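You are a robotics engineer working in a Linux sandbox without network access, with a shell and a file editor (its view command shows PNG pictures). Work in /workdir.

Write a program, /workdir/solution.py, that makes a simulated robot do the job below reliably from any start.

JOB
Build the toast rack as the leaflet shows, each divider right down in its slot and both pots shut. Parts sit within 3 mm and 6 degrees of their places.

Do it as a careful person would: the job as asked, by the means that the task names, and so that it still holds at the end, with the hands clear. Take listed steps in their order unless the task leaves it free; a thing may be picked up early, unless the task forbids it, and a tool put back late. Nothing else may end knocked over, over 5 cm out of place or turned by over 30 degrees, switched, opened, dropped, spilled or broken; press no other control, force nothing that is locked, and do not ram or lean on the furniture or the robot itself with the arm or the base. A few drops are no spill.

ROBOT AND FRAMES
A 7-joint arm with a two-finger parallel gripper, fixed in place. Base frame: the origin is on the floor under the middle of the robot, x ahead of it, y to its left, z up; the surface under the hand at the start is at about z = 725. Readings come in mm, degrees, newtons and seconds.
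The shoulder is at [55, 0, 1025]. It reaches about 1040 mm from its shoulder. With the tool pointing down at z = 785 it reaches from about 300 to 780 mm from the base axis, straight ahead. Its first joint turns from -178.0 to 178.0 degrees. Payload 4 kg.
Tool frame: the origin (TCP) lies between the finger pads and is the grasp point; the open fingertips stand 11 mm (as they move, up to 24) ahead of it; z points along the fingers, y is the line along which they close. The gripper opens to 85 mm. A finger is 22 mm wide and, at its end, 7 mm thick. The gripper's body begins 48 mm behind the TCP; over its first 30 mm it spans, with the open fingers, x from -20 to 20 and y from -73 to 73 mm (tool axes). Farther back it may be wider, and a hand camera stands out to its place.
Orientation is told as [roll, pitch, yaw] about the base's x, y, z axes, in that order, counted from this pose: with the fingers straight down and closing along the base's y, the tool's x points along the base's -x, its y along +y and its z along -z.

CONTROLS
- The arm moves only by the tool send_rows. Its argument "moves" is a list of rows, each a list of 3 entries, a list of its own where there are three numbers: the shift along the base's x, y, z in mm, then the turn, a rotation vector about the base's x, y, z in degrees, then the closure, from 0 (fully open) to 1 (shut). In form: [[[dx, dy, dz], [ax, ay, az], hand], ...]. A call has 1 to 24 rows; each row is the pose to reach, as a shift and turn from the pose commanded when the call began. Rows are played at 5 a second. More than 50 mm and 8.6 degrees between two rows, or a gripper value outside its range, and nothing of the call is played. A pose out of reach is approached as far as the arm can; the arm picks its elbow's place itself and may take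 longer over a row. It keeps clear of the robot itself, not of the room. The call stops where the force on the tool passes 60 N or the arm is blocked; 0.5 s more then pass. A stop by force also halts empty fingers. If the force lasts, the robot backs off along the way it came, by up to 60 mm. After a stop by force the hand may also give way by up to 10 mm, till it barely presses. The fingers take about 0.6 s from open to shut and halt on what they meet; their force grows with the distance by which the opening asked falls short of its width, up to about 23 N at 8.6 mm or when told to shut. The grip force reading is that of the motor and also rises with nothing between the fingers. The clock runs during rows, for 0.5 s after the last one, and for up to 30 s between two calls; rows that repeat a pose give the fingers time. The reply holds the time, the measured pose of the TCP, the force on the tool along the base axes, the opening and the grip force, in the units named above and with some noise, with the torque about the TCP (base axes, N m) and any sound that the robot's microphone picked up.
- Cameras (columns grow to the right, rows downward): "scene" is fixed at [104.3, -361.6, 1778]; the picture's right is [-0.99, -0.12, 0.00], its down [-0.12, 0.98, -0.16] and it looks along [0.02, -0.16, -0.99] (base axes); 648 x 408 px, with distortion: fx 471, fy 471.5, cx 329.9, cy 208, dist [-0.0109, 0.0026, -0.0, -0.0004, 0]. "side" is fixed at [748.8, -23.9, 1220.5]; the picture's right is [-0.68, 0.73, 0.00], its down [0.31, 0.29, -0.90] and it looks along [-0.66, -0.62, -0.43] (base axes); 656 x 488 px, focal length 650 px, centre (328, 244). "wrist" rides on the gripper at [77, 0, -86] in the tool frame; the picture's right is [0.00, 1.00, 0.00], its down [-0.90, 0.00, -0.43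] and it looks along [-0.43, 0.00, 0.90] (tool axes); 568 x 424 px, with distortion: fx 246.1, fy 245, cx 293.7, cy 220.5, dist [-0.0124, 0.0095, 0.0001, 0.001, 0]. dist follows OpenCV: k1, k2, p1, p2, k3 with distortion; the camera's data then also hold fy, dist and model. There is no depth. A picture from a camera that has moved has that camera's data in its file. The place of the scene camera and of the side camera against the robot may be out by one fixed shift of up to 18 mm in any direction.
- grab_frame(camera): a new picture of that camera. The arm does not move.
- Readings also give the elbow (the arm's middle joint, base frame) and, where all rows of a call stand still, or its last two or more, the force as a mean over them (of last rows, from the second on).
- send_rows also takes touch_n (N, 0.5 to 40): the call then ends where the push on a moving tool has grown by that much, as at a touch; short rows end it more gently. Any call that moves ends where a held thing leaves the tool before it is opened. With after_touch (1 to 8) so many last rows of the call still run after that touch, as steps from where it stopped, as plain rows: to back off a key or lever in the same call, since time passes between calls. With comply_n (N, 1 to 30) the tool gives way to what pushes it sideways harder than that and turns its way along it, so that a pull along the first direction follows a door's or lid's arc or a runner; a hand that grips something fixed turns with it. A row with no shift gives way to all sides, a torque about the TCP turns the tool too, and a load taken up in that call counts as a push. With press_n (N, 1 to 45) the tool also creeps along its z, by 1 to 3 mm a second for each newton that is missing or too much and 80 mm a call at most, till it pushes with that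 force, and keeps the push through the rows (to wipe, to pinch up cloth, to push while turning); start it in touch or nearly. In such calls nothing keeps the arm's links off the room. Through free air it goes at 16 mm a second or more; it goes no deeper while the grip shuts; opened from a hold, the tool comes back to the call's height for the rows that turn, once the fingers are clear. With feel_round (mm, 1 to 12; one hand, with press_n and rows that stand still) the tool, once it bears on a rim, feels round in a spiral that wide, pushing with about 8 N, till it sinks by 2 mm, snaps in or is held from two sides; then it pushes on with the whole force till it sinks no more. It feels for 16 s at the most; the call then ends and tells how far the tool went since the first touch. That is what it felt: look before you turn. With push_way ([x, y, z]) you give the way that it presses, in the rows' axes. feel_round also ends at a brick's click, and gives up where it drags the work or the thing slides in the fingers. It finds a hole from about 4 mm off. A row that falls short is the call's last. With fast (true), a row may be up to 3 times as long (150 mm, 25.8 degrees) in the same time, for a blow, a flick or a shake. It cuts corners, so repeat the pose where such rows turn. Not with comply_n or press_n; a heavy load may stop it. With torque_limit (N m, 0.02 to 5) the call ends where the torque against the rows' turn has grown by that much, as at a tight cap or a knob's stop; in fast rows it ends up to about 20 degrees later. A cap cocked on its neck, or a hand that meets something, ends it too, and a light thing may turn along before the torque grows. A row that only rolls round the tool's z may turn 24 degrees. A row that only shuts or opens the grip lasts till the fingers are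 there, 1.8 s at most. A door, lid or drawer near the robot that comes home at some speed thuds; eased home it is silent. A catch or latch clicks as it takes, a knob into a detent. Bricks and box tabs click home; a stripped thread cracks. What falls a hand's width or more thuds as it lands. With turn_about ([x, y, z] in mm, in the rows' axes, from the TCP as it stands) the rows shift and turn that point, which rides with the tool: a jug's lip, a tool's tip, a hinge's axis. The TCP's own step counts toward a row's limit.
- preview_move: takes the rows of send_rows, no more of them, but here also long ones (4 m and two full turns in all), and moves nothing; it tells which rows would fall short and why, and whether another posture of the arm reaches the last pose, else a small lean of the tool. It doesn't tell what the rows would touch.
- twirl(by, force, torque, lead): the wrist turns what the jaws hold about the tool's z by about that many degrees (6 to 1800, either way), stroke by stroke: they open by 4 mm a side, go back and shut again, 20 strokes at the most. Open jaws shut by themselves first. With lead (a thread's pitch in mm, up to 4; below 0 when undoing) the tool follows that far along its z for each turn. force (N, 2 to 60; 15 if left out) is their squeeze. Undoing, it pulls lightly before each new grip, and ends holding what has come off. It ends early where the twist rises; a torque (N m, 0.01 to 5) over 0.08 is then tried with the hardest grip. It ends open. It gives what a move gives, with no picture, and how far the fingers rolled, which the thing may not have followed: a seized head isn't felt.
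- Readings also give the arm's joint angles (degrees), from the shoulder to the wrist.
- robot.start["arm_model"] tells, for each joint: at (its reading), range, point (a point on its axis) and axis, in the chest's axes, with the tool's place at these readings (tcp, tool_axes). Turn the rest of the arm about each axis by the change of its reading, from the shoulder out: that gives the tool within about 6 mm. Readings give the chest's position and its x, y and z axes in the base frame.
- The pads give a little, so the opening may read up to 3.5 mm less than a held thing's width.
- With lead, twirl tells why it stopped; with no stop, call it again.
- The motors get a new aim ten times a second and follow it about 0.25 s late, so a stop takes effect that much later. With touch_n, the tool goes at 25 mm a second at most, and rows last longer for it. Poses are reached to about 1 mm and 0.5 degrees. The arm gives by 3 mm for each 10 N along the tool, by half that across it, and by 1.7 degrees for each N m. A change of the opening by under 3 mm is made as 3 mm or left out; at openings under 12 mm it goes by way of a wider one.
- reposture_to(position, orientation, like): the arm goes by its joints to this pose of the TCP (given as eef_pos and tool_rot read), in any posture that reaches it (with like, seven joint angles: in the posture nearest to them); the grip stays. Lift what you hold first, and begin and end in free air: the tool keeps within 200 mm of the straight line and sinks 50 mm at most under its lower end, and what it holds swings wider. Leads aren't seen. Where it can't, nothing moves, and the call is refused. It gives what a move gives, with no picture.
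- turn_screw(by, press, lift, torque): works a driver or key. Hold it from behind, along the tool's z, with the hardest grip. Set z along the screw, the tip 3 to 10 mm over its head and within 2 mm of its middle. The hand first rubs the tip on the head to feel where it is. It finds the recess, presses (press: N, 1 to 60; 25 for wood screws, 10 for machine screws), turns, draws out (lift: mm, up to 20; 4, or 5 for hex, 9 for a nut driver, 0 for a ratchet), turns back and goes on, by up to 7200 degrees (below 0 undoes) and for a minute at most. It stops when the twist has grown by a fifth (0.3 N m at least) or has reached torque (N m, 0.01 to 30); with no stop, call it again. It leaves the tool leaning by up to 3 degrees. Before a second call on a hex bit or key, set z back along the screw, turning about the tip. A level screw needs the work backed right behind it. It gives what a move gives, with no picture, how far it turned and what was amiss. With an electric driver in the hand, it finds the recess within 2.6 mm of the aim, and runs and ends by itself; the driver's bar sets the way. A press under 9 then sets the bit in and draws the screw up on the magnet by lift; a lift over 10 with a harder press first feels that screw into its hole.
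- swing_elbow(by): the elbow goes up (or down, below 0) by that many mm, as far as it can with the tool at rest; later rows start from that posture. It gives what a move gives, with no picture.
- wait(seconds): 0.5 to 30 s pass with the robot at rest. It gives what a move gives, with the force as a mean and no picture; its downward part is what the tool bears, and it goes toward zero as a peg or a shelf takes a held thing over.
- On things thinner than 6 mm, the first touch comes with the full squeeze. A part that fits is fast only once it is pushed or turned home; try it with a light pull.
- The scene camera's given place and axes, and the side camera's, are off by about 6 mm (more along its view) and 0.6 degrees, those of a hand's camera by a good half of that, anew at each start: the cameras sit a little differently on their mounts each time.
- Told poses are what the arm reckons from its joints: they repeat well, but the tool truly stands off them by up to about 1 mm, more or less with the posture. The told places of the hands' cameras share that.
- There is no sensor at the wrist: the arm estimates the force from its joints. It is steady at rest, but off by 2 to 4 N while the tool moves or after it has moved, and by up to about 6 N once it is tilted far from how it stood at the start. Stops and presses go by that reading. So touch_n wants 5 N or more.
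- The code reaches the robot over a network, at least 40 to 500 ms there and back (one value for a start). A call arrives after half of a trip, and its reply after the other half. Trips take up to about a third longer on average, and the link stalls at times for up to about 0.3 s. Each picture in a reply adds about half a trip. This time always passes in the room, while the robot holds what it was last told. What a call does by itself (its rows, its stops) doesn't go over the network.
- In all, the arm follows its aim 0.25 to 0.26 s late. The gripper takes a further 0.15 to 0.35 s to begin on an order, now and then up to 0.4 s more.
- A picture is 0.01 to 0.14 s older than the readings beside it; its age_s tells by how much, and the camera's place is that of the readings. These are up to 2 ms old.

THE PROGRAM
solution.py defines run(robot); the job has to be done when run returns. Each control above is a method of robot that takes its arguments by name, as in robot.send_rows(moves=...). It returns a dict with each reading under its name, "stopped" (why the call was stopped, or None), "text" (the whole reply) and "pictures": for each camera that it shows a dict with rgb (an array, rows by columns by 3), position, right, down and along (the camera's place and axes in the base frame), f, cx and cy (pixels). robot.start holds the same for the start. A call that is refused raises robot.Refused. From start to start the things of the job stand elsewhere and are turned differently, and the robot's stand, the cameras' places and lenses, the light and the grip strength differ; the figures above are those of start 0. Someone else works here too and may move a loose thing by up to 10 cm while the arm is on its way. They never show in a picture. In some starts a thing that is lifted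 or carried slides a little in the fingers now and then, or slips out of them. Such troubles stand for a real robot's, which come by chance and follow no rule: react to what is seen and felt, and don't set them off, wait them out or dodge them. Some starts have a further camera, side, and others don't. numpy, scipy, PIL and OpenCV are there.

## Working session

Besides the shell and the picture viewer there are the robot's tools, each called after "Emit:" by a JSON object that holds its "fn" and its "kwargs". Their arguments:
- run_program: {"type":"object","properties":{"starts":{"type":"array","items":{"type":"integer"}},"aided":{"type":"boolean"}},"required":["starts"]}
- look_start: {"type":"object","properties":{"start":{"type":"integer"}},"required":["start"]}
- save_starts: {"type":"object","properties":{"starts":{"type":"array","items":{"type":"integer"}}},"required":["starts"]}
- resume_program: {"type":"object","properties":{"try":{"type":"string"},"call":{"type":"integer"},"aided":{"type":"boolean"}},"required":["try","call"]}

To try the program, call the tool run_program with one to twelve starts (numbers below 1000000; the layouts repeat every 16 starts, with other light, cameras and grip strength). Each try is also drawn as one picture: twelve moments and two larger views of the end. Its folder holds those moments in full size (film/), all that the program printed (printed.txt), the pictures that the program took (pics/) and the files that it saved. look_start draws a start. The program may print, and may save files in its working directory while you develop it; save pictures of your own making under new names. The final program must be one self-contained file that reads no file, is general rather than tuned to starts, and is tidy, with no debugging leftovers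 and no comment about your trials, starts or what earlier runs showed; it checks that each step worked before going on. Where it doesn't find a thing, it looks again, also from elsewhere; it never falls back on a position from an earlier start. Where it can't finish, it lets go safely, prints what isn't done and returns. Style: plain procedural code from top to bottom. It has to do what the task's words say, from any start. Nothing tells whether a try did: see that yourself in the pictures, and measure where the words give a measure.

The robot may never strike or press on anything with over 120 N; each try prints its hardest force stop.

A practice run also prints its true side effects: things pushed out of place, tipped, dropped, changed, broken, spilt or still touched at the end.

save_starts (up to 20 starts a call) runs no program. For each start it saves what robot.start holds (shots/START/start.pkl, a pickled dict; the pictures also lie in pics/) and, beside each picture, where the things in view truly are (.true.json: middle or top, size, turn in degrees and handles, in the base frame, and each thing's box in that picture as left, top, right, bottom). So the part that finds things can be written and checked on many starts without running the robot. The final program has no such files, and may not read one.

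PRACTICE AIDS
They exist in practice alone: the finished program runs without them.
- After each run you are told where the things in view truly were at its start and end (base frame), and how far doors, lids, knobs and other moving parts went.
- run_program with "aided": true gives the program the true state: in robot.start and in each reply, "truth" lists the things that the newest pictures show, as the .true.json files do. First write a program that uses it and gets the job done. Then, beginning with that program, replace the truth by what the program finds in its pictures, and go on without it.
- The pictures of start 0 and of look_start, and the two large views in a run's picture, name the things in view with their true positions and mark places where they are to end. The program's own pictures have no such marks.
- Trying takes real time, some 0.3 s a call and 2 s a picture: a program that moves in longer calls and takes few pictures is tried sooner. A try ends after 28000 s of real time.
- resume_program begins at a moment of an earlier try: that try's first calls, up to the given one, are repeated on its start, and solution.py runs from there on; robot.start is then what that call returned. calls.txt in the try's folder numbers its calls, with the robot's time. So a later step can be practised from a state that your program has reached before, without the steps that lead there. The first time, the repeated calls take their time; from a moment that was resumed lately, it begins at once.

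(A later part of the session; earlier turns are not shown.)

```bash
cd /workdir/dev; cat src/40_looking.py src/50_planning.py
```

```text
# ---------------------------------------------------------------- looking

def look():
    take_reading(arm['robot'].wait(seconds=0.5))
    reply = arm['robot'].grab_frame(camera='wrist')
    record(reply)  #DBG
    return make_view(reply['pictures']['wrist'], arm['pose'], arm['opening'])


def look_from(poses):
    views = []
    for pose in poses:
        if not travel(pose) and not arm['held']:
            unwind()
            travel(pose)
        views.append(look())
    return views


def wide_views(offset=0):
    """Six views of the whole work area from high up; with an offset, from other places and more steeply."""
    if not arm['held']:
        set_opening(FULL_OPENING)
    return look_from([shift(*SHOULDER) @ turn(0, 0, bearing_of(rig['middle']) + offset + side)
                      @ shift(radius - 2 * abs(offset), 0, 25) @ turn(0, abs(offset) / 2 - lean, 0)
                      @ turn(0, 0, 180) @ FINGERS_DOWN
                      for radius, lean, side in ((420, 20, -32), (420, 20, 0), (420, 20, 32),
                                                 (560, 33, 30), (560, 33, 0), (560, 33, -30))])


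def close_views(point, distance, aside, twists=(80, 180, 280)):
    """Views of a point from several sides, with the TCP some distance over it and somewhat aside."""
    heights, poses = obstacles(21), []
    for twist in sorted(twists, reverse=bool(attitude(arm['pose'])[2] > 180)):
        for lean in range(0, 60, 4):
            pose = (shift(*point) @ turn(0, 0, bearing_of(point)) @ turn(0, -lean, 0) @ turn(0, 0, twist)
                    @ FINGERS_DOWN @ shift(0, aside, -distance))
            pose = raised(pose, max(0, -clearance(apply(pose, hand_points(FULL_OPENING)[0]), heights, 20)))
            if in_reach(pose):
                poses.append(pose)
                break
    return look_from(poses)


def move_to(thing, pose):
    """Note a thing's new pose; what sits in it goes along."""
    for part in lying(PARTS):
        stop = part['goal'] if part['done'] else seat_of(part, part['pose'])
        if stop and stop['support'] == thing['name']:
            move_to(part, pose @ inv(thing['pose']) @ part['pose'])
    thing['pose'] = pose


def confirm(thing, views, slack, least=SEEN):
    """Check that a thing is still about where it was, and refine its pose."""
    pose = fit(thing, thing['pose'], views, slack, reaches=(6, 4, 3, 2, 1.5))
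    share = support(thing, pose, views)[0]
    log('   confirm', thing['name'], (inv(thing['pose']) @ pose)[:3, 3], turn_between(thing['pose'], pose), round(share, 2), check(thing, pose))  #DBG
    if share >= least:
        move_to(thing, pose)
    return share >= least


def find_furniture():
    """Find the boards and the base, and with them the camera's true mount. Returns the views, or None."""
    base, pink, purple = (things[name] for name in FURNITURE)
    for offset in (0, -20, 20):
        views = wide_views(offset)
        pink['pose'], purple['pose'] = find_flat(pink, views, 500), find_flat(purple, views, 500)
        if pink['pose'] is None or purple['pose'] is None:
            continue
        balance_colours(pink, views)
        calibrate(pink, views)
        rig['middle'] = (pink['pose'][:3, 3] + purple['pose'][:3, 3]) / 2
        base['pose'] = find_flat(base, views, 220)
        if base['pose'] is not None:
            views += close_views(base['pose'][:3, 3], 220, 0, (60, 180, 300))
            balance_colours(base, views)
            calibrate(base, views)
            for board in (pink, purple):
                board['pose'] = fit(board, raised(board['pose'], rig['table'] - board['pose'][2, 3]), views, FLAT)
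            return views
    return None


def find_loose(part, views, least=FAINT):
    """Poses in which a part may lie, the likeliest first."""
    finds = [] if part['round'] else [in_slots(part, views)]
    if not finds or finds[0][1] < SEEN + 0.05:
        finds = anywhere(part, views) + finds
    return [pose for pose, share in finds if share > least]


def survey(offset=0):
    """Look over the work area again and bring every pose up to date. Returns the views."""
    views = wide_views(offset)
    for thing in known(FURNITURE):
        if not confirm(thing, views, FLAT):
            pose = find_flat(thing, views, 220 if thing['name'] == 'base' else 500)
            if pose is not None:
                move_to(thing, pose)
    for part in lying(PARTS):
        close = nearest_views(middle_of(part, part['pose']), views, 4)
        if close and not part['done'] and support(part, fit(part, part['pose'], close, STILL), close)[0] < FAINT:
            part['pose'] = (find_loose(part, views, SURE) + [part['pose']])[0]
            log('   moved?', part['name'], check(part, part['pose']))  #DBG
    return views


def inspect(part, pose):
    """Look at a likely place closely, from three sides. Returns the part's pose and share, and the views."""
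    views = close_views(middle_of(part, pose), 70 + part['shape']['radius'], 90)
    if not views:
        return pose, 0, views
    pose, share = settle(part, [pose, fit(part, pose, views, LOOSE, reaches=(14, 12, 10, 8))], views)
    log('   inspect', part['name'], middle_of(part, pose), pose[:3, 2], round(share, 2), check(part, pose))  #DBG
    return pose, share, views


def locate(part):
    """Measure a part where it was last seen; if it isn't there, search for it, from ever more places."""
    views = []
    if part['pose'] is not None:
        part['pose'], share, views = inspect(part, part['pose'])
        if share >= SEEN + 0.1:
            return True
    for offset in (None, 0, -16, 16)[not views:]:
        part['pose'], finds = None, []
        for pose in find_loose(part, views, SEEN) if offset is None else find_loose(part, survey(offset)):
            finds.append(inspect(part, pose))
            if finds[-1][1] >= SURE:
                break
        pose, share, _ = max(finds, key=lambda find: find[1], default=(None, 0, None))
        if share >= (SEEN - 0.05 if offset else SEEN + 0.05):
            part['pose'] = pose
            return True
    return False
# ---------------------------------------------------------------- choosing grasps and places

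EASY, REGRASP = 6.0, 8.0    # the cost below which no other way is sought, and that of setting a part down
SHALLOWER = 2.0             # by how much a grasp may stay higher where the ground is in the way
SPINS = [turn(0, 0, a) for a in range(0, 360, 15)]


def spins(part):
    """The turns about its own z that leave a part looking the same."""
    return SPINS if part['round'] else SPINS[::12]


def hand_gap(tool, opening, heights):
    points, room = hand_points(round(opening))
    return clearance(apply(tool, points), heights, room)


def hand_cost(tool, width, maps, watched, drop):
    """How awkward it is to have the hand there, on a part of some width, and to see a point from it.
    The hand may stay higher by up to the drop. Infinite where it can't be."""
    if tool[2, 2] > -0.45 or not in_reach(tool) or not in_reach(raised(tool, 90)):
        return np.inf
    short = max(0, -hand_gap(tool, width, maps['tight']))
    if short > drop or hand_gap(raised(tool, short), width + 7, maps['tight']) < -0.1:
        return np.inf
    lean_x, lean_y, twist = attitude(tool)
    sight = np.linspace(watched, (tool @ rig['mount'])[:3, 3], 40)[3:]
    return ((lean_x ** 2 + lean_y ** 2) / 900 + ((twist - 180) / 140) ** 8 + short / 3
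            + 1.0 * (hand_gap(raised(tool, short), width + 10, maps['roomy']) < -0.1)
            + 1.5 * (clearance(sight, maps['tight']) < 0))


def holds(part, pose, in_hand, width, maps, depth=0, drop=0):
    """The cost of holding a part at a pose in a given way, for each spin that its symmetry allows."""
    watched, tool = pose[:3, 3] + UP * (depth + 5), inv(in_hand)
    return np.array([hand_cost(pose @ spin @ tool, width, maps, watched, drop) for spin in spins(part)])


def leeway(stop):
    """From how high a part may be let go."""
    return stop['depth'] / 2 if stop['depth'] else 25


def free_spots(part, count):
    """The roomiest flat places on the boards, as board names and points in their frames."""
    heights, spots = obstacles(3, part), []
    points = lattice((0, -50), 80, [8], 10).reshape(-1, 3)
    for board in known(FURNITURE[1:]):
        flat = (heights < board['pose'][2, 3] + 9) & (heights > board['pose'][2, 3] + 7)
        room = height_at(cv2.distanceTransform(flat.astype(np.uint8), cv2.DIST_L2, 3), apply(board['pose'], points))
        spots.append((room.max(), board['name'], points[room.argmax()]))
    return [spot[1:] for spot in sorted(spots, key=lambda spot: -spot[0])[:count]]


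def spare_stations(part):
    """Where a part can be set down to be taken anew: flat spots, and the holders' free slots."""
    stops, form = [], part['shape']
    for board, point in free_spots(part, 2):
        for tilt, settled in part['rests']:
            for heading in range(0, 360, 30 if tilt else 360):
                seats = [turn(0, 0, heading) @ turn(0, a, 0) @ shift(*-form['middle']) for a in (tilt, settled)]
                seats = [shift(*point - UP * apply(seat, form['faces'])[..., 2].min()) @ seat for seat in seats]
                stops.append(station(board, seats[0], 0, inv(seats[0]) @ seats[1]))
    if not part['round']:
        heights = obstacles(9, part)
        stops += [stop for stop in holder_stations()
                  if height_at(heights, place_of(stop)[:3, 3]) < rig['table'] + HOLDER_TOP + 2]
    return stops


def ways_on(part, stops, maps):
    """What it costs to get a part to its goal, the first of the stations: from each station,
    and from being held by each grasp."""
    def table(poses, depths, drops):
        return np.array([[holds(part, pose, grasp['in_hand'], grasp['width'], maps, depth, drop).min()
                          for grasp in part['grasps']] for pose, depth, drop in zip(poses, depths, drops)])

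    depths = [stop['depth'] for stop in stops]
    put = table([place_of(stop) for stop in stops], depths, [min(leeway(stop), 5) for stop in stops])
    take = table([place_of(stop) @ stop['topple'] for stop in stops[1:]], depths[1:], np.zeros(len(stops)))
    from_station = np.r_[0, np.full(len(stops) - 1, np.inf)]
    for _ in range(4):
        from_grasp = (put + from_station[:, None]).min(0) + [grasp['cost'] for grasp in part['grasps']]
        from_station[1:] = [REGRASP + (costs + from_grasp).min() for costs in take]
    return from_station, from_grasp


def maps_without(part):
    return dict(tight=obstacles(3, part), roomy=obstacles(7, part))


def grasp_pose(part, grasp, spin, maps):
    """The tool's pose for a grasp, higher if the fingertips would meet the ground."""
    tool = part['pose'] @ spin @ inv(grasp['in_hand'])
    return raised(tool, np.clip(-hand_gap(tool, grasp['width'], maps['tight']), 0, SHALLOWER))


def choose_grasp(part, maps):
    """The best grasp that leads on to the goal, with the spin of the part and the opening for it."""
    with_part = obstacles(3)
    depth = max(0, -clearance(part['pose'][None, :3, 3], maps['tight']))
    for spare in (False, True):
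        from_grasp = ways_on(part, [part['goal']] + (spare_stations(part) if spare else []), maps)[1]
        options = []
        for grasp, onward in zip(part['grasps'], from_grasp):
            costs = onward + holds(part, part['pose'], grasp['in_hand'], grasp['width'], maps, depth, SHALLOWER)
            for cost, spin in zip(costs, spins(part)):
                if cost < np.inf:
                    tool = grasp_pose(part, grasp, spin, maps)
                    plays = [play for play in (7, 10, 14, 20) if grasp['width'] + play < FULL_OPENING
                             and hand_gap(tool, grasp['width'] + play, with_part) > -0.1]
                    if plays:
                        options.append((cost + (20 - plays[-1]) / 8, grasp, spin, grasp['width'] + plays[-1], tool))
        options.sort(key=lambda option: option[0])
        log('   grasps', part['name'], spare, len(options), np.array([o[0] for o in options[:4]]))  #DBG
        for cost, grasp, spin, opening, tool in options[:12]:
            if (spare or cost < EASY) and passable(tool):
                log('   grasp', round(cost, 1), [g is grasp for g in part['grasps']].index(True), attitude(tool), opening)  #DBG
                return grasp, spin, opening
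    return None


def push_poses(contact, way, maps, with_part):
    """The least awkward first and last pose of the shut hand for pushing at a point, and their cost."""
    options = [(np.inf, None)]
    for lean in (0, 12, 24, 36):
        for twist in range(60, 301, 30):
            tool = posed(contact, *apply(turn(0, 0, bearing_of(contact)), np.array([0, -lean, 0]))[:2], twist)
            tool = tool @ shift(0, 0, -fingertip(0))
            tool = raised(tool, contact[2] - 8 - apply(tool, hand_points(0)[0])[:, 2].min())
            path = [shift(*way * share) @ tool for share in np.linspace(-0.55, 0.75, 6)]
            lift = max([-hand_gap(path[0], 0, with_part)] + [-hand_gap(pose, 0, maps['tight']) for pose in path]) + 1.5
            if lift < 5.5 and tool[:3, 2] @ unit(way) < 0.15:
                ends = [raised(pose, max(lift, 0)) for pose in path[::5]]
                options.append((max(hand_cost(end, 0, maps, contact + UP, 0) for end in ends), ends))
    return min(options, key=lambda option: option[0])


def choose_push(part, maps):
    """The tool's first and last pose for pushing a part to where it is easier to grasp."""
    skin, middle = apply(part['pose'], part['shape']['skin']), middle_of(part, part['pose'])
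    with_part, options = obstacles(3), []
    for heading in range(0, 360, 30):
        way, (ahead, aside, _) = apply(turn(0, 0, heading), np.array([40, 0, 0])), apply(turn(0, 0, -heading), skin - middle).T
        for side in (-0.75, 0, 0.75):
            contact = skin[np.argmin(ahead + 2 * abs(aside - side * aside.max()))].copy()
            contact[2] = skin[norm((skin - contact)[:, :2], axis=1) < 7, 2].max()
            lever = (contact - middle) * [1, 1, 0]
            move = shift(*contact + way) @ turn(*np.degrees(np.cross(lever, way) / (1000 + lever @ lever))) @ shift(*-contact)
            moved = apply(move, skin)
            barred = np.mean((height_at(maps['tight'], moved) > moved[:, 2] + 4) | (height_at(rig['table top'], moved) == 0))
            cost, ends = push_poses(contact, way, maps, with_part)
            if cost < np.inf and barred < 0.25:
                ease = min(holds(part, move @ part['pose'], grasp['in_hand'], grasp['width'], maps, 0, SHALLOWER).min()
                           for grasp in part['grasps'])
                options.append((cost + 40 * barred + min(ease, 8) + norm(moved.mean(0) - rig['middle']) / 30
                                + 4 * part['pushes'].count(heading), heading, ends))
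    for cost, heading, ends in sorted(options, key=lambda option: option[0])[:12]:
        if passable(ends[0]):
            part['pushes'].append(heading)
            log('   push', round(cost, 1), heading, ends[0][:3, 3], attitude(ends[0]))  #DBG
            return ends
    return None


def goal_is_clear(part, maps):
    """Whether no stray part lies in a part's place, and the hand can get there with some grasp."""
    strays = height_map([other for other in lying(PARTS) if other is not part and not other['done']], 0)
    return (clearance(apply(place_of(part['goal']), part['shape']['skin']), strays) > 0
            and ways_on(part, [part['goal']], maps)[1].min() < np.inf)


def choose_place(part):
    """The best station for the held part, as it sits in the fingers now, and its spin there."""
    maps = maps_without(part)
    for spare in (False, True):
        stops = [part['goal']] + (spare_stations(part) if spare else [])
        from_station = ways_on(part, stops, maps)[0] if spare else [0]
        options = [(cost + min(onward, 100), stop, spin)
                   for stop, onward in zip(stops, from_station) for cost, spin in zip(
                       holds(part, place_of(stop), part['in_hand'], arm['opening'], maps, stop['depth'], leeway(stop)),
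                       spins(part)) if cost < np.inf]
        options.sort(key=lambda option: option[0])
        for cost, stop, spin in options[:12]:
            if (spare or cost < EASY) and passable(place_of(stop) @ spin @ inv(part['in_hand'])):
                log('   place', round(cost, 1), stop['support'], stop['seat'][:3, 3], stop['seat'][:3, 2], attitude(place_of(stop) @ spin @ inv(part['in_hand'])))  #DBG
                return stop, spin
    return None
```

```bash
cd /workdir/dev; cat src/60_handling.py src/70_run.py; cat x_chaos.py x_drag.py sm.py h.py
```

```text
# ---------------------------------------------------------------- picking and placing

GRIPPED = (0.5, 0.3, 0.5, 0.7, 2, 0.7)  # slack of a part that sits in the fingers as it was taken
SLIDING = (4, 0.5, 4, 2, 10, 2)         # slack of a part that has slid between the pads
SLIDES = ([shift(x, 0, z) for x in (-8, 0, 8) for z in range(-21, 22, 7)]
          + [turn(0, a, 0) for a in either_way(5, 10, 16, 24, 38, 55, 75)])
NUDGES = [(0, 0), (0, 0), (1.5, 0), (-1.5, 0), (0, 1.3), (0, -1.3), (3, 0), (-3, 0)]  # after each miss of a slot


def still_there(part, view):
    """Check a part, and the furniture that it sits in, in a view from just above it. A part that
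    was missed from here before, and then found unmoved, is merely hard to see from here."""
    stop, missed_at = seat_of(part, part['pose']), part['missed_at']
    if stop and stop['support'] in FURNITURE and confirm(things[stop['support']], [view], STANDING):
        seen = confirm(part, [view], SEATED)
    else:
        seen = confirm(part, [view], STILL, SEEN - 0.05)
    part['missed_at'] = None if seen else part['pose']
    return seen or (missed_at is not None and alike(part, part['pose'], missed_at, 3, 6))


def grip(part, grasp, spin):
    """Shut the fingers, and take note of the part in them if their opening is about its width."""
    slip = (inv(arm['pose']) @ part['pose'] @ spin @ inv(grasp['in_hand']))[:3, 3]
    set_opening(0)
    log('   gripped', arm['opening'], grasp['width'], slip)  #DBG
    if -3.5 < arm['opening'] - grasp['width'] < 6.5:
        in_hand = shift(slip[0], 0, slip[2]) @ grasp['in_hand']
        part.update(in_hand=in_hand, as_taken=in_hand, as_slid=in_hand, done=False)
        arm['held'] = part
    return arm['held'] is part


def push(part, maps):
    """Push a part that can't be grasped where it lies a little way along; one that stands topples."""
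    ends = None if seat_of(part, part['pose']) else choose_push(part, maps)
    if ends is None:
        unwind()
        return
    set_opening(0)
    if travel(raised(ends[0], 25)) and feel_to(ends[0]):
        follow([ends[1]], 4, touch_n=10)
    follow([raised(arm['pose'], 45)], 15)


def pick(part, maps):
    """Take a part from where it lies. False if it has moved, the fingers miss it, or there is no grasp."""
    choice = choose_grasp(part, maps)
    if choice is None:
        push(part, maps)
        return False
    grasp, spin, opening = choice
    set_opening(opening)
    tool = grasp_pose(part, grasp, spin, maps)
    crest = apply(part['pose'], part['shape']['edges'][:, 0])[:, 2].max()
    hover = np.clip(crest + 8 - apply(tool, hand_points(round(opening))[0])[:, 2].min(), 25, 45)
    if not travel(raised(tool, hover)):
        grasp['cost'] += 2
    elif still_there(part, look()):
        tool = grasp_pose(part, grasp, spin, maps)
        follow([raised(tool, hover - 4)])
        feel_to(tool)
        if norm(arm['pose'][:3, 3] - tool[:3, 3]) < 3 and grip(part, grasp, spin):
            follow([raised(arm['pose'], SLOT_DEPTH + 5)], 6)
            return True
        grasp['cost'] += 2
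        set_opening(opening)
    follow([raised(arm['pose'], 45)], 15)
    return False


def measure_grip(part, view):
    """Find how the held part sits in the fingers, even if it has slid. False if it isn't seen there."""
    tool, frame = view['tool'], view['tool'] @ shift(0, 0, 3)
    worth = (evidence(view, part) - 0.12) * (1 - covered(view, lying(PARTS))) / 60

    def judged(pose):
        share, score = support(part, pose, [view])
        return pose, share, score + (worth * silhouette(view, apply(pose, part['shape']['faces']))).sum()

    pose, share, score = judged(fit(part, tool @ part['as_slid'], [view], GRIPPED, frame, (3, 2, 1.5)))
    guesses = [part['as_slid'], part['as_taken']]
    if share < SURE + 0.1:
        guesses += [slide @ part['as_taken'] for slide in SLIDES]
    slid = max((judged(fit(part, tool @ guess, [view], SLIDING, frame)) for guess in guesses), key=lambda find: find[2])
    log('   grip', round(share, 2), round(slid[1], 2), round(score), round(slid[2]), (inv(tool) @ pose @ inv(part['as_taken']))[:3, 3], turn_between(part['as_taken'], inv(tool) @ pose), '|', (inv(tool) @ slid[0] @ inv(part['as_taken']))[:3, 3], turn_between(part['as_taken'], inv(tool) @ slid[0]), check(part, pose), check(part, slid[0]))  #DBG
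    if slid[1] > FAINT and slid[2] > score + 0.08 * abs(score) + 5:
        pose, share, part['as_slid'] = slid[0], slid[1], inv(tool) @ slid[0]
    if share > FAINT:
        part['in_hand'] = inv(tool) @ pose
    return share > FAINT


def line_up(part, stop, spin, nudge):
    """Bring the held part just over a station, measuring both on the way down. Returns the
    tool's pose for setting it in, or None if the part or the station isn't as expected."""
    def wanted():
        return place_of(stop) @ shift(*nudge, 0) @ spin @ inv(part['in_hand'])

    maps, holder = maps_without(part), things[stop['support']]
    if not travel(raised(wanted(), stop['depth'] + 30)) and arm['opening'] > 3:
        follow([raised(arm['pose'], 20)])
    for attempt in range(5):
        view = look()
        if arm['opening'] < 3 or not measure_grip(part, view):
            return None
        ground = holder if holder['name'] in FURNITURE else things['base']
        if stop['depth'] and not confirm(ground, [view], STANDING, FAINT + 0.05):
            survey()
            return None
        if ground is not holder and not attempt:
            confirm(holder, [view], IN_WELL, FAINT + 0.05)
        tool = wanted()
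        short = max(0, -hand_gap(tool, arm['opening'], maps['tight']))
        if short > leeway(stop) or norm(turn_between(arm['pose'], tool)) > 20 or norm((tool - arm['pose'])[:2, 3]) > 30:
            return None
        if not stop['depth'] or attempt and norm((tool - arm['pose'])[:2, 3]) < 0.7 and norm(turn_between(arm['pose'], tool)) < 1.2:
            break
        follow([raised(tool, max(arm['pose'][2, 3] - tool[2, 3], stop['depth'] + 5))], 10)
        feel_to(raised(tool, stop['depth'] + 5))
    return raised(tool, short)


def let_go(part, pose):
    """Open the fingers a little and lift the hand clear. The part is taken to lie at the pose."""
    set_opening(arm['opening'] + 11)
    part['pose'], arm['held'] = pose, None
    follow([raised(arm['pose'], 45)], 15)


def abandon(part):
    """Lower whatever is in the fingers onto a free spot, and let go."""
    if arm['opening'] > 3:
        board, point = free_spots(part, 1)[0]
        spot = apply(things[board]['pose'], point)
        if travel(posed(spot + UP * 130, 0, 0, 180)):
            feel_to(posed(spot + UP * (fingertip(arm['opening']) + 3), 0, 0, 180))
        let_go(part, None)
    part['pose'], arm['held'] = None, None


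def set_in(stop, tool):
    """Lower the held part until it touches. Returns whether it then sits as low as it should."""
    follow([raised(tool, arm['pose'][2, 3] - tool[2, 3])], 10)
    feel_to(raised(tool, -10), 2)
    above = arm['pose'][2, 3] - tool[2, 3]
    log('   lowered', round(above, 1), (arm['pose'] - tool)[:2, 3], arm['opening'])  #DBG
    return arm['opening'] > 3 and (-8 < above < stop['depth'] * 0.55 if stop['depth'] else above < 15)


def put_down(part):
    """Set the held part into its place or, if this grip won't do, on a spare station."""
    misses = 0
    for _ in range(len(NUDGES) + 3):
        choice = choose_place(part) if arm['opening'] > 3 else None
        if choice is None:
            break
        stop, spin = choice
        tool = line_up(part, stop, spin, NUDGES[misses % len(NUDGES)])
        if tool is None:
            if arm['opening'] > 3 and not measure_grip(part, look()):
                break
        elif set_in(stop, tool):
            let_go(part, place_of(stop) @ stop['topple'])
            return
        else:
            misses += 1
            follow([raised(tool, max(arm['pose'][2, 3] - tool[2, 3], stop['depth']) + 8)], 5)
    log('   abandon', part['name'], arm['opening'])  #DBG
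    abandon(part)


def in_place(part):
    """Whether the measured pose is that of the part's place."""
    return part['pose'] is not None and seat_of(part, part['pose']) is part['goal']


def sits_home(part):
    """Check, just after letting go, that no other pose suits the picture much better than its place."""
    views = [look()]
    seated, free = (fit(part, part['pose'], views, slack, reaches=(5, 4, 3, 2, 1.5)) for slack in (SEATED, LOOSE))
    (share, score), (_, free_score) = support(part, seated, views), support(part, free, views)
    log('   home', round(share, 2), round(score), round(free_score), check(part, seated), check(part, free))  #DBG
    part['pose'] = seated
    return share > SEEN + 0.05 and score > 0.7 * free_score


def install(part):
    """Get one part into its place, from wherever it is or gets to."""
    measured = part['pose'] is not None and not in_place(part) and bool(seat_of(part, part['pose']))
    for _ in range(12):
        log('--', part['name'], measured)  #DBG
        if not measured and not locate(part):
            return
        measured, maps = False, maps_without(part)
        if in_place(part):
            part['done'] = True
        elif not goal_is_clear(part, maps):
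            log('   blocked')  #DBG
            return
        elif pick(part, maps):
            put_down(part)
            part['done'] = in_place(part) and sits_home(part)
        if part['done']:
            return
# ---------------------------------------------------------------- the job from start to end

def start_up(robot):
    """Take the camera's told mount, and the middle of the work area from where the scene camera aims."""
    arm.update(robot=robot, closure=0.0, held=None)
    take_reading(robot.start)
    wrist, scene = robot.start['pictures']['wrist'], robot.start['pictures']['scene']
    camera = shift(*wrist['position'])
    camera[:3, :3] = Rotation.from_matrix(np.column_stack([wrist['right'], wrist['down'], wrist['along']])).as_matrix()
    eye, along = np.array(scene['position']), np.array(scene['along'])
    rig.update(mount=inv(arm['pose']) @ camera, cast=np.array([0.04, 0.05]), table=TABLE,
               middle=eye + along * (TABLE - eye[2]) / along[2])
    rig['table top'], rig['clutter'] = np.ones((MAP_SIZE, MAP_SIZE), np.uint8), np.zeros((MAP_SIZE, MAP_SIZE))
    set_out_things()


def find_parts(views):
    """Find all parts, and give each of two like dividers the slot on its side."""
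    for name in PARTS:
        things[name]['pose'] = (find_loose(things[name], views) + [None])[0]
        log('found', name, check(things[name], things[name]['pose']))  #DBG
    for left, right in zip(PARTS[1:7:2], PARTS[2:7:2]):
        pair = known([left, right])
        for part, pose in zip(pair, sorted([part['pose'] for part in pair],
                                           key=lambda pose: (inv(things['base']['pose']) @ pose)[0, 3])):
            part['pose'] = pose
    rig['table top'], rig['clutter'] = map_table(views)


def check_rack():
    """Look at the rack from three sides and strike off the parts that don't sit in their places."""
    base = things['base']
    views = close_views(base['pose'][:3, 3] + UP * 40, 140, 140, (60, 180, 300))
    confirm(base, views, FLAT)
    for part in known(PARTS):
        if part['done']:
            part['pose'], share = settle(part, [part['pose']], views)
            log('   check', part['name'], round(share, 2), np.array(misplacement(part, part['pose'], place_of(part['goal']))), check(part, part['pose']))  #DBG
            part['done'] = share > FAINT and alike(part, part['pose'], place_of(part['goal']), 3, 6)


def run(robot):
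    start_up(robot)
    views = find_furniture()
    if views is None:
        print('Not done: the base and the two boards were not found.')
        return
    find_parts(views)
    for _ in range(3):
        for part in (things[name] for name in PARTS):
            under = things[part['goal']['support']]
            if not part['done'] and (under['done'] or under['name'] in FURNITURE):
                install(part)
        check_rack()
        undone = [name for name in PARTS if not things[name]['done']]
        if not undone:
            break
    travel(posed(SHOULDER + apply(turn(0, 0, bearing_of(rig['middle'])), np.array([450, 0, 0])), 0, 0, 180))
    print('Not done: ' + ', '.join(undone) + '.' if undone else 'The toast rack is built.')


# ---- chaos: drop parts on the way
_travel = travel
CH = dict(n=0, rng=None, last=None)
def travel(end):
    p = arm['held']
    if p is not None and CH['last'] is not p['as_taken']:
        CH['last'] = p['as_taken']
        if CH['rng'] is None: CH['rng'] = np.random.default_rng(int(abs(arm['pose'][0, 3]) * 1000) + SEED)
        if CH['n'] < DROPS and not p.get('dropped') and CH['rng'].random() < CHANCE.get(p['name'].split()[-1], 0):
            CH['n'] += 1; p['dropped'] = True
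            poses = route(arm['pose'], end); k = int(CH['rng'].integers(1, len(poses) - 1))
            follow(poses[:k]); log('   chaos', p['name'], k, len(poses), arm['pose'][:3, 3])
            o = arm['opening']; arm['closure'] = float(np.clip(1 - (o + 12) / FULL_OPENING, 0, 1))
            follow([poses[min(k, len(poses) - 3)]], 15); arm['robot'].wait(seconds=0.5); set_opening(0)
            return False
    return _travel(end)
SEED, DROPS, CHANCE = 1, 3, dict(handle=0.3, divider=0.22, pot=0.35, lid=0.5)


# ---- chaos: drop parts on the way
_travel = travel
CH = dict(n=0, rng=None, last=None)
def travel(end):
    p = arm['held']
    if p is not None and CH['last'] is not p['as_taken']:
        CH['last'] = p['as_taken']
        if CH['rng'] is None: CH['rng'] = np.random.default_rng(int(abs(arm['pose'][0, 3]) * 1000) + SEED)
        if CH['n'] < DROPS and not p.get('dropped') and CH['rng'].random() < CHANCE.get(p['name'].split()[-1], 0):
            CH['n'] += 1; p['dropped'] = True
            poses = route(arm['pose'], end); k = int(CH['rng'].integers(1, len(poses) - 1))
            follow(poses[:k]); log('   chaos', p['name'], k, len(poses), arm['pose'][:3, 3])
            o = arm['opening']; arm['closure'] = float(np.clip(1 - (o + 12) / FULL_OPENING, 0, 1))
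            follow([poses[min(k, len(poses) - 3)]], 15); arm['robot'].wait(seconds=0.5); set_opening(0)
            return False
    return _travel(end)
SEED, DROPS, CHANCE = 1, 3, dict(handle=0.3, divider=0.22, pot=0.35, lid=0.5)
SEED, DROPS, CHANCE = 2, 3, dict(handle=0.3, divider=0.3, pot=0.4, lid=0.6)
_choose_grasp = choose_grasp
def choose_grasp(part, maps):
    if part.get('dropped') and not part['pushes'] and not part.get('forced') and not seat_of(part, part['pose']):
        part['forced'] = True
        return None
    return _choose_grasp(part, maps)
# compact summary of dbg logs: sm.py 013 [v]
import glob,sys,re,numpy as np
for d in sorted(glob.glob(f'/workdir/runs/{sys.argv[1]}*'),key=lambda s:int(s.split('start')[1])):
    try: T=open(d+'/dbg.txt').read().split('\n')
    except FileNotFoundError: print(d,'no dbg'); continue
    out=''; 
    for l in T:
        m=re.match(r'\[(\d+)\]\s+(\S+)\s*(.*)',l)
        if not m:
            if l.strip(): out+='\n'+l
            continue
        i,k,r=m.groups()
        if k=='--':
            w=r.split()[:-1]; n=''.join(x[0] for x in w).upper()
            out+=f' |{i}:{n}' if not out.rstrip().split('|')[-1].split(' ')[0].endswith(':'+n) else f' ;{i}'
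        elif k=='lowered': out+=' L'+r.split()[0]
        elif k=='inspect': out+=' i'+re.search(r'\] ([\d.]+)',r[r.index(']')+1:]).group(1)[1:]
        elif k=='place' and 'board' in r: out+=' SPARE'
        elif k=='abandon': out+=' ABANDON'+r.split()[-1]
        elif k=='push': out+=' PUSH'
        elif k=='unwound': out+=' UNW'
        elif k=='preview': out+=' p'
        elif k=='moved?': out+=' MOVED?'
        elif k=='chaos': out+=' CHAOS'
        elif k=='flat' and int(i)>6: out+=' FLAT'
        elif k=='halt' and 'changed by' not in r and 'force on the tool ch' not in r: out+=' HALT('+('drop' if 'held' in r else 'short' if 'None' in r else r[6:50])+')'
        elif k=='grip':
            v=r.split()
            if float(v[3])>float(v[2])+.12*abs(float(v[2]))+3: out+=' s'
        elif k in('real','Traceback'): out+=' '+k+' '+r
    print(d.split('/')[-1],out)
# offline harness
import glob,pickle,sys,time,builtins,numpy as np,cv2
import os
os.system("rm -f /workdir/pics/a.png")
np.set_printoptions(suppress=True,linewidth=200,precision=2)
VERB=[0]
def log(*a):
    if VERB[0]: builtins.print(*a)
def record(*a,**k): pass
def check(*a): return ""
for f in sorted(glob.glob('/workdir/dev/src/*.py')): exec(compile(open(f).read(),f,'exec'))
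def tool_of(l):
    A=np.eye(4); A[:3,:3]=Rotation.from_euler('xyz',l['rot'],degrees=True).as_matrix(); return shift(*l['pos'])@A@FINGERS_DOWN
def load(run):
    L=[l for l in pickle.load(open(f'/workdir/runs/{run}/log.pkl','rb')) if l.get('cam','wrist')=='wrist']
    pc=L[0]['pic']; C=shift(*pc['position']); C[:3,:3]=Rotation.from_matrix(np.array([pc['right'],pc['down'],pc['along']]).T).as_matrix()
    rig.clear(); rig.update(mount=inv(tool_of(L[0]))@C,cast=np.array([0.04,0.05]),table=725.0,clutter=np.zeros((MAP_SIZE,MAP_SIZE),np.float32)); rig['table top']=np.ones((MAP_SIZE,MAP_SIZE),np.uint8); arm.update(held=None); set_out_things()
    for l in L: l['view']=make_view(l['pic'],tool_of(l),l.get('open',85))
    return L
TN={'base':'toast rack base','pink board':'pink prep board','purple board':'purple prep board','handle':'brass ring handle','yellow pot':'yellow butter pot','red pot':'red jam pot','yellow lid':'yellow pot lid','red lid':'red pot lid'}
for s_ in ('left','right'):
    TN[s_+' tall divider']='tall walnut divider'; TN[s_+' medium divider']='medium cherry divider'; TN[s_+' low divider']='low maple divider'
def truth_of(th,pose,L):
    c=middle_of(th,pose); ts=[t for l in L for t in l.get('truth') or [] if t['name']==TN[th['name']]]
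    return min(ts,key=lambda t:norm(c-t['centre'])) if ts else None
def err(th,pose,L):
    if pose is None: return 'NONE'
    t=truth_of(th,pose,L)
    if t is None: return 'notruth'
    y=np.degrees(np.arctan2(pose[1,0],pose[0,0]))-t['yaw']; m=360 if 'top' in th else 180
    return f"{norm(middle_of(th,pose)-t['centre']):.1f}"+(f"/y{(y+m/2)%m-m/2:.0f}" if not th.get('round') else '')+(f"/t{angle(pose[:3,2],UP):.0f}:{t['tilt']}" if 'top' not in th else '')
def draw(view,items,crop=None,s=1):
    im=cv2.resize(view['picture']['rgb'][:,:,::-1],None,fx=s,fy=s,interpolation=cv2.INTER_CUBIC).copy()
    for th,pose in items:
        if pose is None: continue
        P,_,px,*_,o=visible_edges(view,th,pose,blockers(view,th,pose))
        for p,k in zip(px,o): cv2.circle(im,tuple(np.round(((p+0.5)*s-0.5)*16).astype(int)),10 if s<3 else 16,(0,255,0) if k else (255,255,0),-1,cv2.LINE_AA,4)
    if crop is not None:
        c,r=crop; u=(project(view,np.array(c,float))+0.5)*s
        im=cv2.getRectSubPix(im,(r,r),(float(u[0]),float(u[1])))
    return im
def montage(ims,cols,f='/workdir/pics/a.png'):
    ims=list(ims)
    while len(ims)%cols: ims.append(np.zeros_like(ims[0]))
    cv2.imwrite(f,np.vstack([np.hstack(ims[k:k+cols]) for k in range(0,len(ims),cols)]))
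R9=[f'009_start{s}' for s in (32,33,34,35,36,37,39,40,43,45,46,47)]
def load2(run):
    D=pickle.load(open(f'/workdir/runs/{run}/log.pkl','rb')); L=D['log']; set_out_things(); rig['clutter']=D['clutter'].astype(np.float32); rig['table top']=D.get('top',np.ones((MAP_SIZE,MAP_SIZE),np.uint8))
    return L
def at(L,i,state=None):
    l=L[i]; s=L[i if state is None else state]
    rig.update(s['rig'])
    for n,(p,ih,d) in s['things'].items(): things[n].update(pose=p,in_hand=ih,done=d)
    arm.update(held=things[s['held']] if s['held'] else None,pose=l['tool'],opening=l['open'])
    return view_of(l)
def view_of(l):
    return make_view(dict(l['pic'],rgb=cv2.imdecode(l['pic']['rgb'],1)),l['tool'],l['open'])
```

```bash
cd /workdir/dev; python sm.py 017 | cut -c1-1500; cat devtail.py
```

```text
017_start1  |8:H L-0.5 |12:LTD L0.3 |16:RTD CHAOS ABANDON0.0 ;18 i.81 PUSH ;27 i.8 HALT(drop) SPARE ABANDON0.0 ;32 i.39 i.3 i.82 SPARE L1.2 ;55 i.83 L0.1 |62:LMD CHAOS ABANDON0.0 ;64 i.77 PUSH ;73 i.28 i.88 L0.3 |83:RMD CHAOS ABANDON0.0 ;85 i.85 PUSH ;94 i.2 i.77 SPARE L1.2 ;102 i.88 L0.1 |109:LLD s L-3.6 |113:RLD s L0.5 |120:YP i.83 s L0.9 |127:RP i.83 L-0.2 |134:YL i.73 L1.5 |141:RL i.7 L1.4 real 1207 cpu 164
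017_start2  |8:H CHAOS ABANDON0.0 ;10 i.81 PUSH ;19 i.81 L-0.1 |26:LTD L-0.5 |30:RTD L-0.4 |35:LMD CHAOS ABANDON0.0 ;37 i.78 PUSH ;46 i.26 i.83 SPARE L0.5 ;54 i.88 SPARE L11.8 SPARE L12.8 SPARE L10.2 SPARE L13.3 SPARE L13.6 SPARE L13.3 SPARE L10.5 SPARE L13.9 SPARE L13.8 SPARE L14.1 SPARE L12.3 ABANDON56.9 ;95 i.91 SPARE L0.2 ;106 i.86 SPARE L13.4 SPARE L13.6 SPARE L10.0 SPARE L13.5 SPARE L13.6 SPARE L0.8 ;129 i.77 L-0.1 |137:RMD L-0.9 |141:LLD L0.1 |145:RLD CHAOS ABANDON0.0 ;147 i.41 i.29 i.22 i.48 i.32 i.24 i.32 i.31 PUSH ;183 i.31 i.66 SPARE s L-3.9 ;191 i.65 L-1.9 |198:YP i.88 L-0.1 |207:RP i.8 L-0.2 |214:YL i.8 L1.0 |221:RL i.73 L1.9 real 2050 cpu 317
017_start3  |8:H L0.1 |12:LTD L-0.3 |16:RTD CHAOS ABANDON0.0 ;18 i.81 PUSH ;27 i.34 i.77 L-1.2 |38:LMD L0.3 |42:RMD L-0.0 |46:LLD L0.0 |51:RLD L0.0 |58:YP i.74 L1.1 |65:RP i.88 L5.9 L5.6 L0.1 |80:YL i.8 L1.9 |87:RL i.81 CHAOS ABANDON0.0 ;92 i.62 PUSH ;101 i.12 i.59 SPARE L1.4 ;109 i.18 i.7 L1.2 real 1038 cpu 139
017_start4  |8:H CHAOS ABANDON0.0 ;10 i.72 PUSH ;19 i.3 i.26 i.28 i.7 L-0.3 |47:LTD CHAOS ABANDON0.0 ;49 i.79 PUSH ;58 i.25 i.76 PUSH ;64 i.76 PUSH ;67 i.79 SPARE L-3.9 ;72 i.82 L-0.6 |79:RTD L-0.5 |83:LMD HALT(drop) ABANDON0.0 ;85 i.82 SPARE L-7.5 ;96 i.85 L-0.0 |104:RMD L-3.2 |108:LLD CHAOS ABANDON0.0 ;110 i.69 PUSH ;119 i.36 i.71 L0.2 |129:RLD L0.1 |133:YP i.79 L0.2 |140:RP i.83 L0.7 |147:YL i.76 L1.3 |154:RL i.72 L1.8 real 1264 cpu 191
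017_start7  |8:H CHAOS ABANDON0.0 ;10 HALT(short) UNW i.75 PUSH ;19 i.2 i.76 L8.4 L-0.1 |32:LTD L0.4 |36:RTD L0.1 |40:LMD L0.2 |44:RMD CHAOS ABANDON0.0 ;46 i.83 PUSH ;55 i.81 SPARE L0.2 ;60 i.81 SPARE L13.2 SPARE L13.7 SPARE L14.3 SPARE L14.8 SPARE L15.2 SPARE L15.2 SPARE L15.4 SPARE L15.2 SPARE L15.1 SPARE L15.3 SPARE L15.3 ABANDON56.4 ;104 i.76 SPARE L13.6 SPARE L14.1 SPARE L14.5 SPARE L14.9 SPARE L15.1 SPARE L15.2 SPARE L15.1 SPARE L15.1 SPARE L15.1 SPARE L15.3 SPARE L15.3 ABANDON56.4 ;151 i.79 SPARE L12.5 SPARE L9.8 SPARE L0.2 ;169 i.8 L-0.2 |176:LLD s L-0.1 |180:RLD CHAOS ABANDON0.0 ;182 i.83 |191:YP i.58 SPARE s L-1.4 ;196 i.5 i.5 L-0.4 ;212 i.71 SPARE s ABANDON45.5 ;218 |236:RP i.79 L5.3 L-0.4 |247:RL i.76 L1.6 |260:YP ;281 i.4 real 2333 cpu 411
017_start8  |8:H CHAOS ABANDON0.0 ;10 i.67 PUSH ;19 i.21 i.69 PUSH ;25 i.37 i.66 HALT(short) ;38 i.62 HALT(short) ;42 i.62 SPARE L-8.2 ;47 i.67 L9.2 L-0.2 |56:LTD CHAOS ABANDON0.0 ;58 i.4 i.35 i.65 PUSH ;79 i.53 i.63 i.36 ;95 i.46 i.35 i.43 i.33 i.67 PUSH ;122 i.76 PUSH ;125 i.73 PUSH ;128 i.38 i.63 L0.0 |138:RTD ;139 i.65 L-0.9 |146:LMD s L-2.3 |150:RMD L-2.6 |154:LLD L-0.6 |158:RLD L-0.7 |164:YP i.68 CHAOS ABANDON0.0 ;169 i.75 PUSH ;178 i.14 i.51 s L-0.1 |188:RP i.77 L5.8 L5.3 L0.3 |200:YL i.7 L1.6 |207:RL i.68 L1.8 real 1595 cpu 214


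# ================================================================ dev only
import builtins, pickle, time, traceback
np.set_printoptions(suppress=True, linewidth=250, precision=1)
LOG = []
TN = {'base': 'toast rack base', 'pink board': 'pink prep board', 'purple board': 'purple prep board', 'handle': 'brass ring handle', 'yellow pot': 'yellow butter pot', 'red pot': 'red jam pot', 'yellow lid': 'yellow pot lid', 'red lid': 'red pot lid'}
for s_ in ('left', 'right'):
    TN[s_ + ' tall divider'] = 'tall walnut divider'; TN[s_ + ' medium divider'] = 'medium cherry divider'; TN[s_ + ' low divider'] = 'low maple divider'
def log(*a):
    with open('dbg.txt', 'a') as f: builtins.print(f'[{len(LOG) - 1}]', *a, file=f)
def record(reply):
    pic = dict(reply['pictures']['wrist']); pic['rgb'] = cv2.imencode('.png', pic['rgb'])[1]
    LOG.append(dict(pic=pic, tool=arm['pose'], open=arm['opening'], truth=reply.get('truth'), held=arm['held'] and arm['held']['name'],
                    rig={k: v for k, v in rig.items() if k not in ('clutter', 'table top')},
                    things={n: (t['pose'], t.get('in_hand'), t['done']) for n, t in things.items()}))
def check(th, pose):
    if pose is None: return 'NONE'
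    c = middle_of(th, pose); ts = [t for l in LOG[-9 if len(LOG) < 10 else -1:] for t in l['truth'] or [] if t['name'] == TN[th['name']]]
    if not ts: return ''
    t = min(ts, key=lambda t: norm(c - t['centre']))
    return f"<{c - t['centre']} t{angle(pose[:3, 2], UP):.0f}:{t['tilt']}>"
_run = run
def run(robot):
    t0 = time.time(); c0 = time.process_time()
    try: _run(robot)
    except BaseException:
        log(traceback.format_exc()); raise
    finally:
        log('real', round(time.time() - t0), 'cpu', round(time.process_time() - c0))
        pickle.dump(dict(log=LOG, clutter=rig['clutter'].astype(np.uint16), top=rig['table top'], end={n: (t['pose'], t['done']) for n, t in things.items()}), open('log.pkl', 'wb'))
```

```bash
cd /workdir/runs/017_start7; grep -n -E '^\[(19[1-9]|2[0-3][0-9]|26[0-9]|27[0-9]|28[0-9]|29[0-9])\]' dbg.txt | cut -c1-230 | head -90
```

```text
458:[191]    inspect right low divider [  78.5 -567.3  762.1] [-0. -0.  1.] 0.83 <[-0.5 -0.3  0.1] t0:0>
459:[191] -- yellow pot False
460:[194]    inspect yellow pot [-200.5 -407.2  749.6] [-0.  -0.1 -1. ] 0.58 <[ 0.5  0.8 -1.4] t176:0>
461:[194]    grasps yellow pot False 0 []
462:[194]    grasps yellow pot True 75 [17.2 17.3 17.3 17.3]
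463:[194]    grasp 17.2 18 [ 40.   -8.2 198.5] 66
464:[195]    confirm yellow pot [-0.3  0.1 -0.9] [ 0.7 -0.5  0.1] 0.59 <[ 0.7  1.4 -0.5] t177:0>
465:[195]    gripped 45.2 46 [0.3 0.4 0.3]
466:[195]    place 14.9 purple board [ -4.4 -69.   30.7] [-0.9  0.5  0. ] [-17.3 -41.5 283.2]
467:[196]    grip 0.29 0.56 69 81 [-0.2  0.   0. ] [-0.1  1.1  0. ] | [-0.3  0.2 -0.5] [ 0.2 -3.5 -0.6] <[ 1.  -0.2 -1.4] t89:87> <[ 0.   0.2 -2.2] t93:87>
468:[196]    halt 1880.1 stopped in row 19: the force on the tool changed by as much  [-0.2  0.3  8.6] [0.8, 0.8, 1.4] 
469:[196]    lowered -1.4 [-0.2  0.3] 45.2
470:[196] -- yellow pot False
471:[199]    inspect yellow pot [-257.  -456.4  756.1] [ 0.9 -0.4  0. ] 0.5 <[0.  0.6 0.1] t88:90>
472:[199]    search yellow pot [-254.7 -443.5  763.4] [-257.3 -458.9  756.7] [ 0.2  0.1 -1. ] 0.2324078807093535
473:[205]    confirm base [-0.1  0.  -0. ] [-0.   0.   0.1] 0.73 <[-0.1 -0.4  0.2] t0:0>
474:[205]    confirm pink board [ 0.  -0.1 -0. ] [-0.  0.  0.] 0.86 
475:[205]    confirm purple board [-0.  -0.   0.2] [-0. -0. -0.] 0.88 <[-0.5 -0.6 -0.1] t0:0>
476:[205]    search yellow pot [-247.7 -450.5  763.4] [-257.2 -457.7  756.8] [-0.9  0.4  0. ] 0.4316931281697231
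477:[208]    inspect yellow pot [-257.  -456.6  756.2] [ 0.9 -0.4  0. ] 0.5 <[-0.   0.4  0.2] t88:90>
478:[208]    grasps yellow pot False 10 [4.4 4.4 4.6 4.6]
479:[208]    grasp 4.4 2 [16.8 39.9 99.8] 66
480:[209]    confirm yellow pot [-0.1  0.5  0. ] [0.7 1.6 0.1] 0.52 <[-0.2 -0.1 -0.4] t90:90>
481:[209]    gripped 45.2 46 [ 0.5 -0.6 -0.2]
482:[209]    place 2.3 base [-45.  -42.2  11. ] [0. 0. 1.] [ 22.5 -39.1 132.2]
483:[210]    grip 0.64 0.75 58 62 [-0.4  0.1 -0.2] [-0.1  0.3  0.1] | [-1.3  0.2  2. ] [-0.5  4.7  0.2] <[-0.3  0.7  0.6] t0:180> <[ 0.3  1.3 -0.8] t4:180>
484:[210]    confirm base [-0.2  0.4  0.1] [-0.   0.  -0.1] 0.71 <[0.2 0.  0.3] t0:0>
485:[211]    grip 0.63 0.71 68 70 [-0.4  0.1 -0.2] [-0.   0.3 -0. ] | [-1.5  0.2  2.5] [-0.4  4.5 -0.1] <[-0.6 -0.4  0.9] t1:179> <[ 0.6  0.5 -0.6] t4:179>
486:[211]    confirm base [0.2 0.2 0.3] [-0.  0. -0.] 0.79 <[ 0.5 -0.1  0.6] t0:0>
487:[211]    halt 2008.6 stopped in row 10: the force on the tool changed by as much  [-0.3  0.1  9.6] [0.2, 0.3, 1.3] 
488:[211]    lowered -0.4 [-0.3  0.1] 45.2
489:[212]    home 0.4 -2 3 <[0.1 0.2 0.4] t0:180> <[ 0.5  1.  -0.4] t1:180>
490:[212] -- yellow pot False
491:[215]    inspect yellow pot [ -48.7 -501.7  753.1] [ 0.1 -0.  -1. ] 0.71 <[ 0.3  0.3 -0.9] t177:180>
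492:[215]    grasps yellow pot False 0 []
493:[215]    grasps yellow pot True 1 [18.9]
494:[215]    grasp 18.9 19 [ -5.3 -33.   93.3] 66
495:[216]    confirm yellow pot [ 0.6  0.1 -0.1] [0.1 0.2 0. ] 0.66 <[ 0.8  0.2 -0.7] t177:180>
496:[216]    gripped 45.5 46 [ 1.2 -0.3  1.7]
497:[216]    place 16.6 purple board [-35.6 -51.   30.7] [ 0.9 -0.5  0. ] [23.  55.4 99.9]
498:[217]    grip 0.15 0.14 23 30 [-0.4 -0.  -0.2] [-0.   0.4  0. ] | [-5.2  0.1  7.5] [ 0.1  6.3 -0.3] <[-0.2  1.  -0.7] t90:87> <[-4.5  2.9 -6.9] t84:87>
499:[218]    grip 0.15 0.14 26 30 [-0.5 -0.  -0.3] [ 0.   0.9 -0. ] | [-5.   0.1  7.2] [ 0.   6.1 -0.3] <[-0.1  1.  -0.6] t89:87> <[-4.3  2.8 -6.7] t84:87>
500:[218]    abandon yellow pot 45.5
501:[218]    halt 2097.3 stopped in row 24: the force on the tool changed by as much  [0.1 0.3 4.2] [0.8, 0.6, 1.7] 
502:[218] -- yellow pot False
503:[224]    confirm base [-0.1 -0.7 -0.2] [-0.   0.   0.1] 0.73 <[-0.3 -0.4  0.4] t0:0>
504:[224]    confirm pink board [0.2 0.1 0.1] [-0.  0.  0.] 0.87 
505:[224]    confirm purple board [ 0.2  0.  -0.3] [ 0. -0. -0.] 0.87 <[-0.6 -0.7 -0.4] t0:0>
506:[224]    search yellow pot [-268.7 -464.5  756.4] [-271.1 -478.3  753.7] [-0.1 -0.3 -1. ] 0.27338021173807514
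507:[224]    search yellow pot [ -86.7 -856.5  770.4] [ -81.9 -843.5  767.7] [-0.1 -0.6 -0.8] 0.16896860902890198
508:[230]    confirm base [-0.1 -0.2 -0.3] [-0. -0. -0.] 0.77 <[-0.5 -0.4  0.1] t0:0>
509:[230]    confirm pink board [ 0.   0.2 -0.1] [-0.  0.  0.] 0.86 
510:[230]    confirm purple board [ 0.1 -0.1  0.2] [ 0. -0.  0.] 0.9 <[-0.7 -0.6 -0.2] t0:0>
511:[230]    search yellow pot [-471.7 -604.5  784.4] [-491.9 -615.8  743.5] [ 0. -0.  1.] 0.20022108807883765
512:[230]    search yellow pot [-268.7 -464.5  749.4] [-275.6 -475.1  759.7] [-0.4 -0.1 -0.9] 0.2582480983247005
513:[236]    confirm base [ 0.1  0.2 -0.3] [-0.   0.  -0.1] 0.77 <[-0.3 -0.5 -0.2] t0:0>
514:[236]    confirm pink board [-0.1 -0.  -0.2] [ 0.   0.  -0.1] 0.89 
515:[236]    confirm purple board [ 0.2 -0.2 -0.2] [-0. -0.  0.] 0.91 <[-0.9 -0.5 -0.4] t0:0>
516:[236]    search yellow pot [-261.7 -471.5  756.4] [-275.8 -475.   771.2] [-0.7 -0.  -0.7] 0.28762028507851223
517:[236] -- red pot False
518:[239]    inspect red pot [ 228.  -478.2  751.2] [ 0. -0.  1.] 0.79 <[ 0.  -0.2  0.2] t0:0>
519:[239]    grasps red pot False 207 [0. 0. 0. 0.]
520:[239]    grasp 0.0 6 [  0.    0.  186.6] 66
563:[260]    confirm base [0.2 0.1 0. ] [ 0.  -0.   0.1] 0.69 <[-0.4 -0.3  0.1] t0:0>
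564:[260]    check handle 0.72 [0.2 0.2] <[ 0.3 -0.2 -0.4] t0:0>
565:[260]    check left tall divider 0.78 [0.3 0.2] <[-0.2 -0.3  0. ] t0:0>
566:[260]    check right tall divider 0.79 [0.3 0.5] <[-0.3  0.5 -0.1] t0:0>
567:[260]    check left medium divider 0.77 [0.3 0.6] <[-0.5  0.2  0.4] t1:0>
568:[260]    check right medium divider 0.86 [0.2 0.4] <[-0.8 -0.2  0.4] t0:0>
569:[260]    check left low divider 0.73 [0.1 0. ] <[-0.2 -0.  -0.1] t0:0>
570:[260]    check right low divider 0.86 [0.2 0.2] <[-0.3 -0.2 -0. ] t0:0>
571:[260]    check red pot 0.58 [0.7 0.1] <[-0.2  0.2  0.1] t0:0>
572:[260]    check red lid 0.67 [0.7 0.2] <[ 0.6 -0.4  0.6] t0:0>
573:[260] -- yellow pot False
574:[266]    confirm base [0.2 0.3 0.1] [0.  0.  0.1] 0.72 <[-0.1 -0.4  0.2] t0:0>
575:[266]    confirm pink board [-0.2 -0.1  0.2] [-0.   0.   0.1] 0.87 
576:[266]    confirm purple board [-0.4  0.1  0. ] [-0.  -0.  -0.1] 0.87 <[-0.4 -0.5 -0.4] t0:0>
577:[266]    search yellow pot [-268.7 -464.5  749.4] [-269.3 -473.5  750. ] [0. 0. 1.] 0.28088039922571295
578:[266]    search yellow pot [ -86.7 -856.5  770.4] [-105.6 -872.8  764.3] [ 0.1  0.7 -0.7] 0.20111213143222093
579:[272]    confirm base [-0.2 -0.1  0. ] [0. 0. 0.] 0.73 <[-0.2 -0.2  0.2] t0:0>
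580:[272]    confirm pink board [ 0.2 -0.2 -0.1] [ 0.  0. -0.] 0.86 
581:[272]    confirm purple board [0.1 0.1 0.5] [-0.  -0.   0.1] 0.89 <[-0.5 -0.6  0.1] t0:0>
582:[272]    search yellow pot [-471.7 -604.5  784.4] [-490.6 -614.3  743.5] [0. 0. 1.] 0.1992356159367751
583:[272]    search yellow pot [-268.7 -464.5  749.4] [-274.4 -475.6  755.9] [-0.3 -0.1 -0.9] 0.2517753835008524
584:[278]    confirm base [ 0.1 -0.2 -0.3] [ 0.   0.  -0.1] 0.75 <[-0.4 -0.4 -0.1] t0:0>
585:[278]    confirm pink board [ 0.   0.3 -0.1] [-0. -0. -0.] 0.88 
586:[278]    confirm purple board [ 0.4 -0.3 -0.2] [-0. -0.  0.] 0.9 <[-0.9 -0.4 -0.1] t0:0>
587:[278]    search yellow pot [-261.7 -471.5  756.4] [-276.2 -474.3  770.3] [-0.7 -0.  -0.7] 0.29813893431011523
588:[281]    confirm base [-0.   0.2 -0. ] [-0.  -0.   0.1] 0.71 <[-0.2 -0.3 -0.1] t0:0>
589:[281]    check handle 0.77 [0.3 0.2] <[ 0.5 -0.3 -0.7] t0:0>
```

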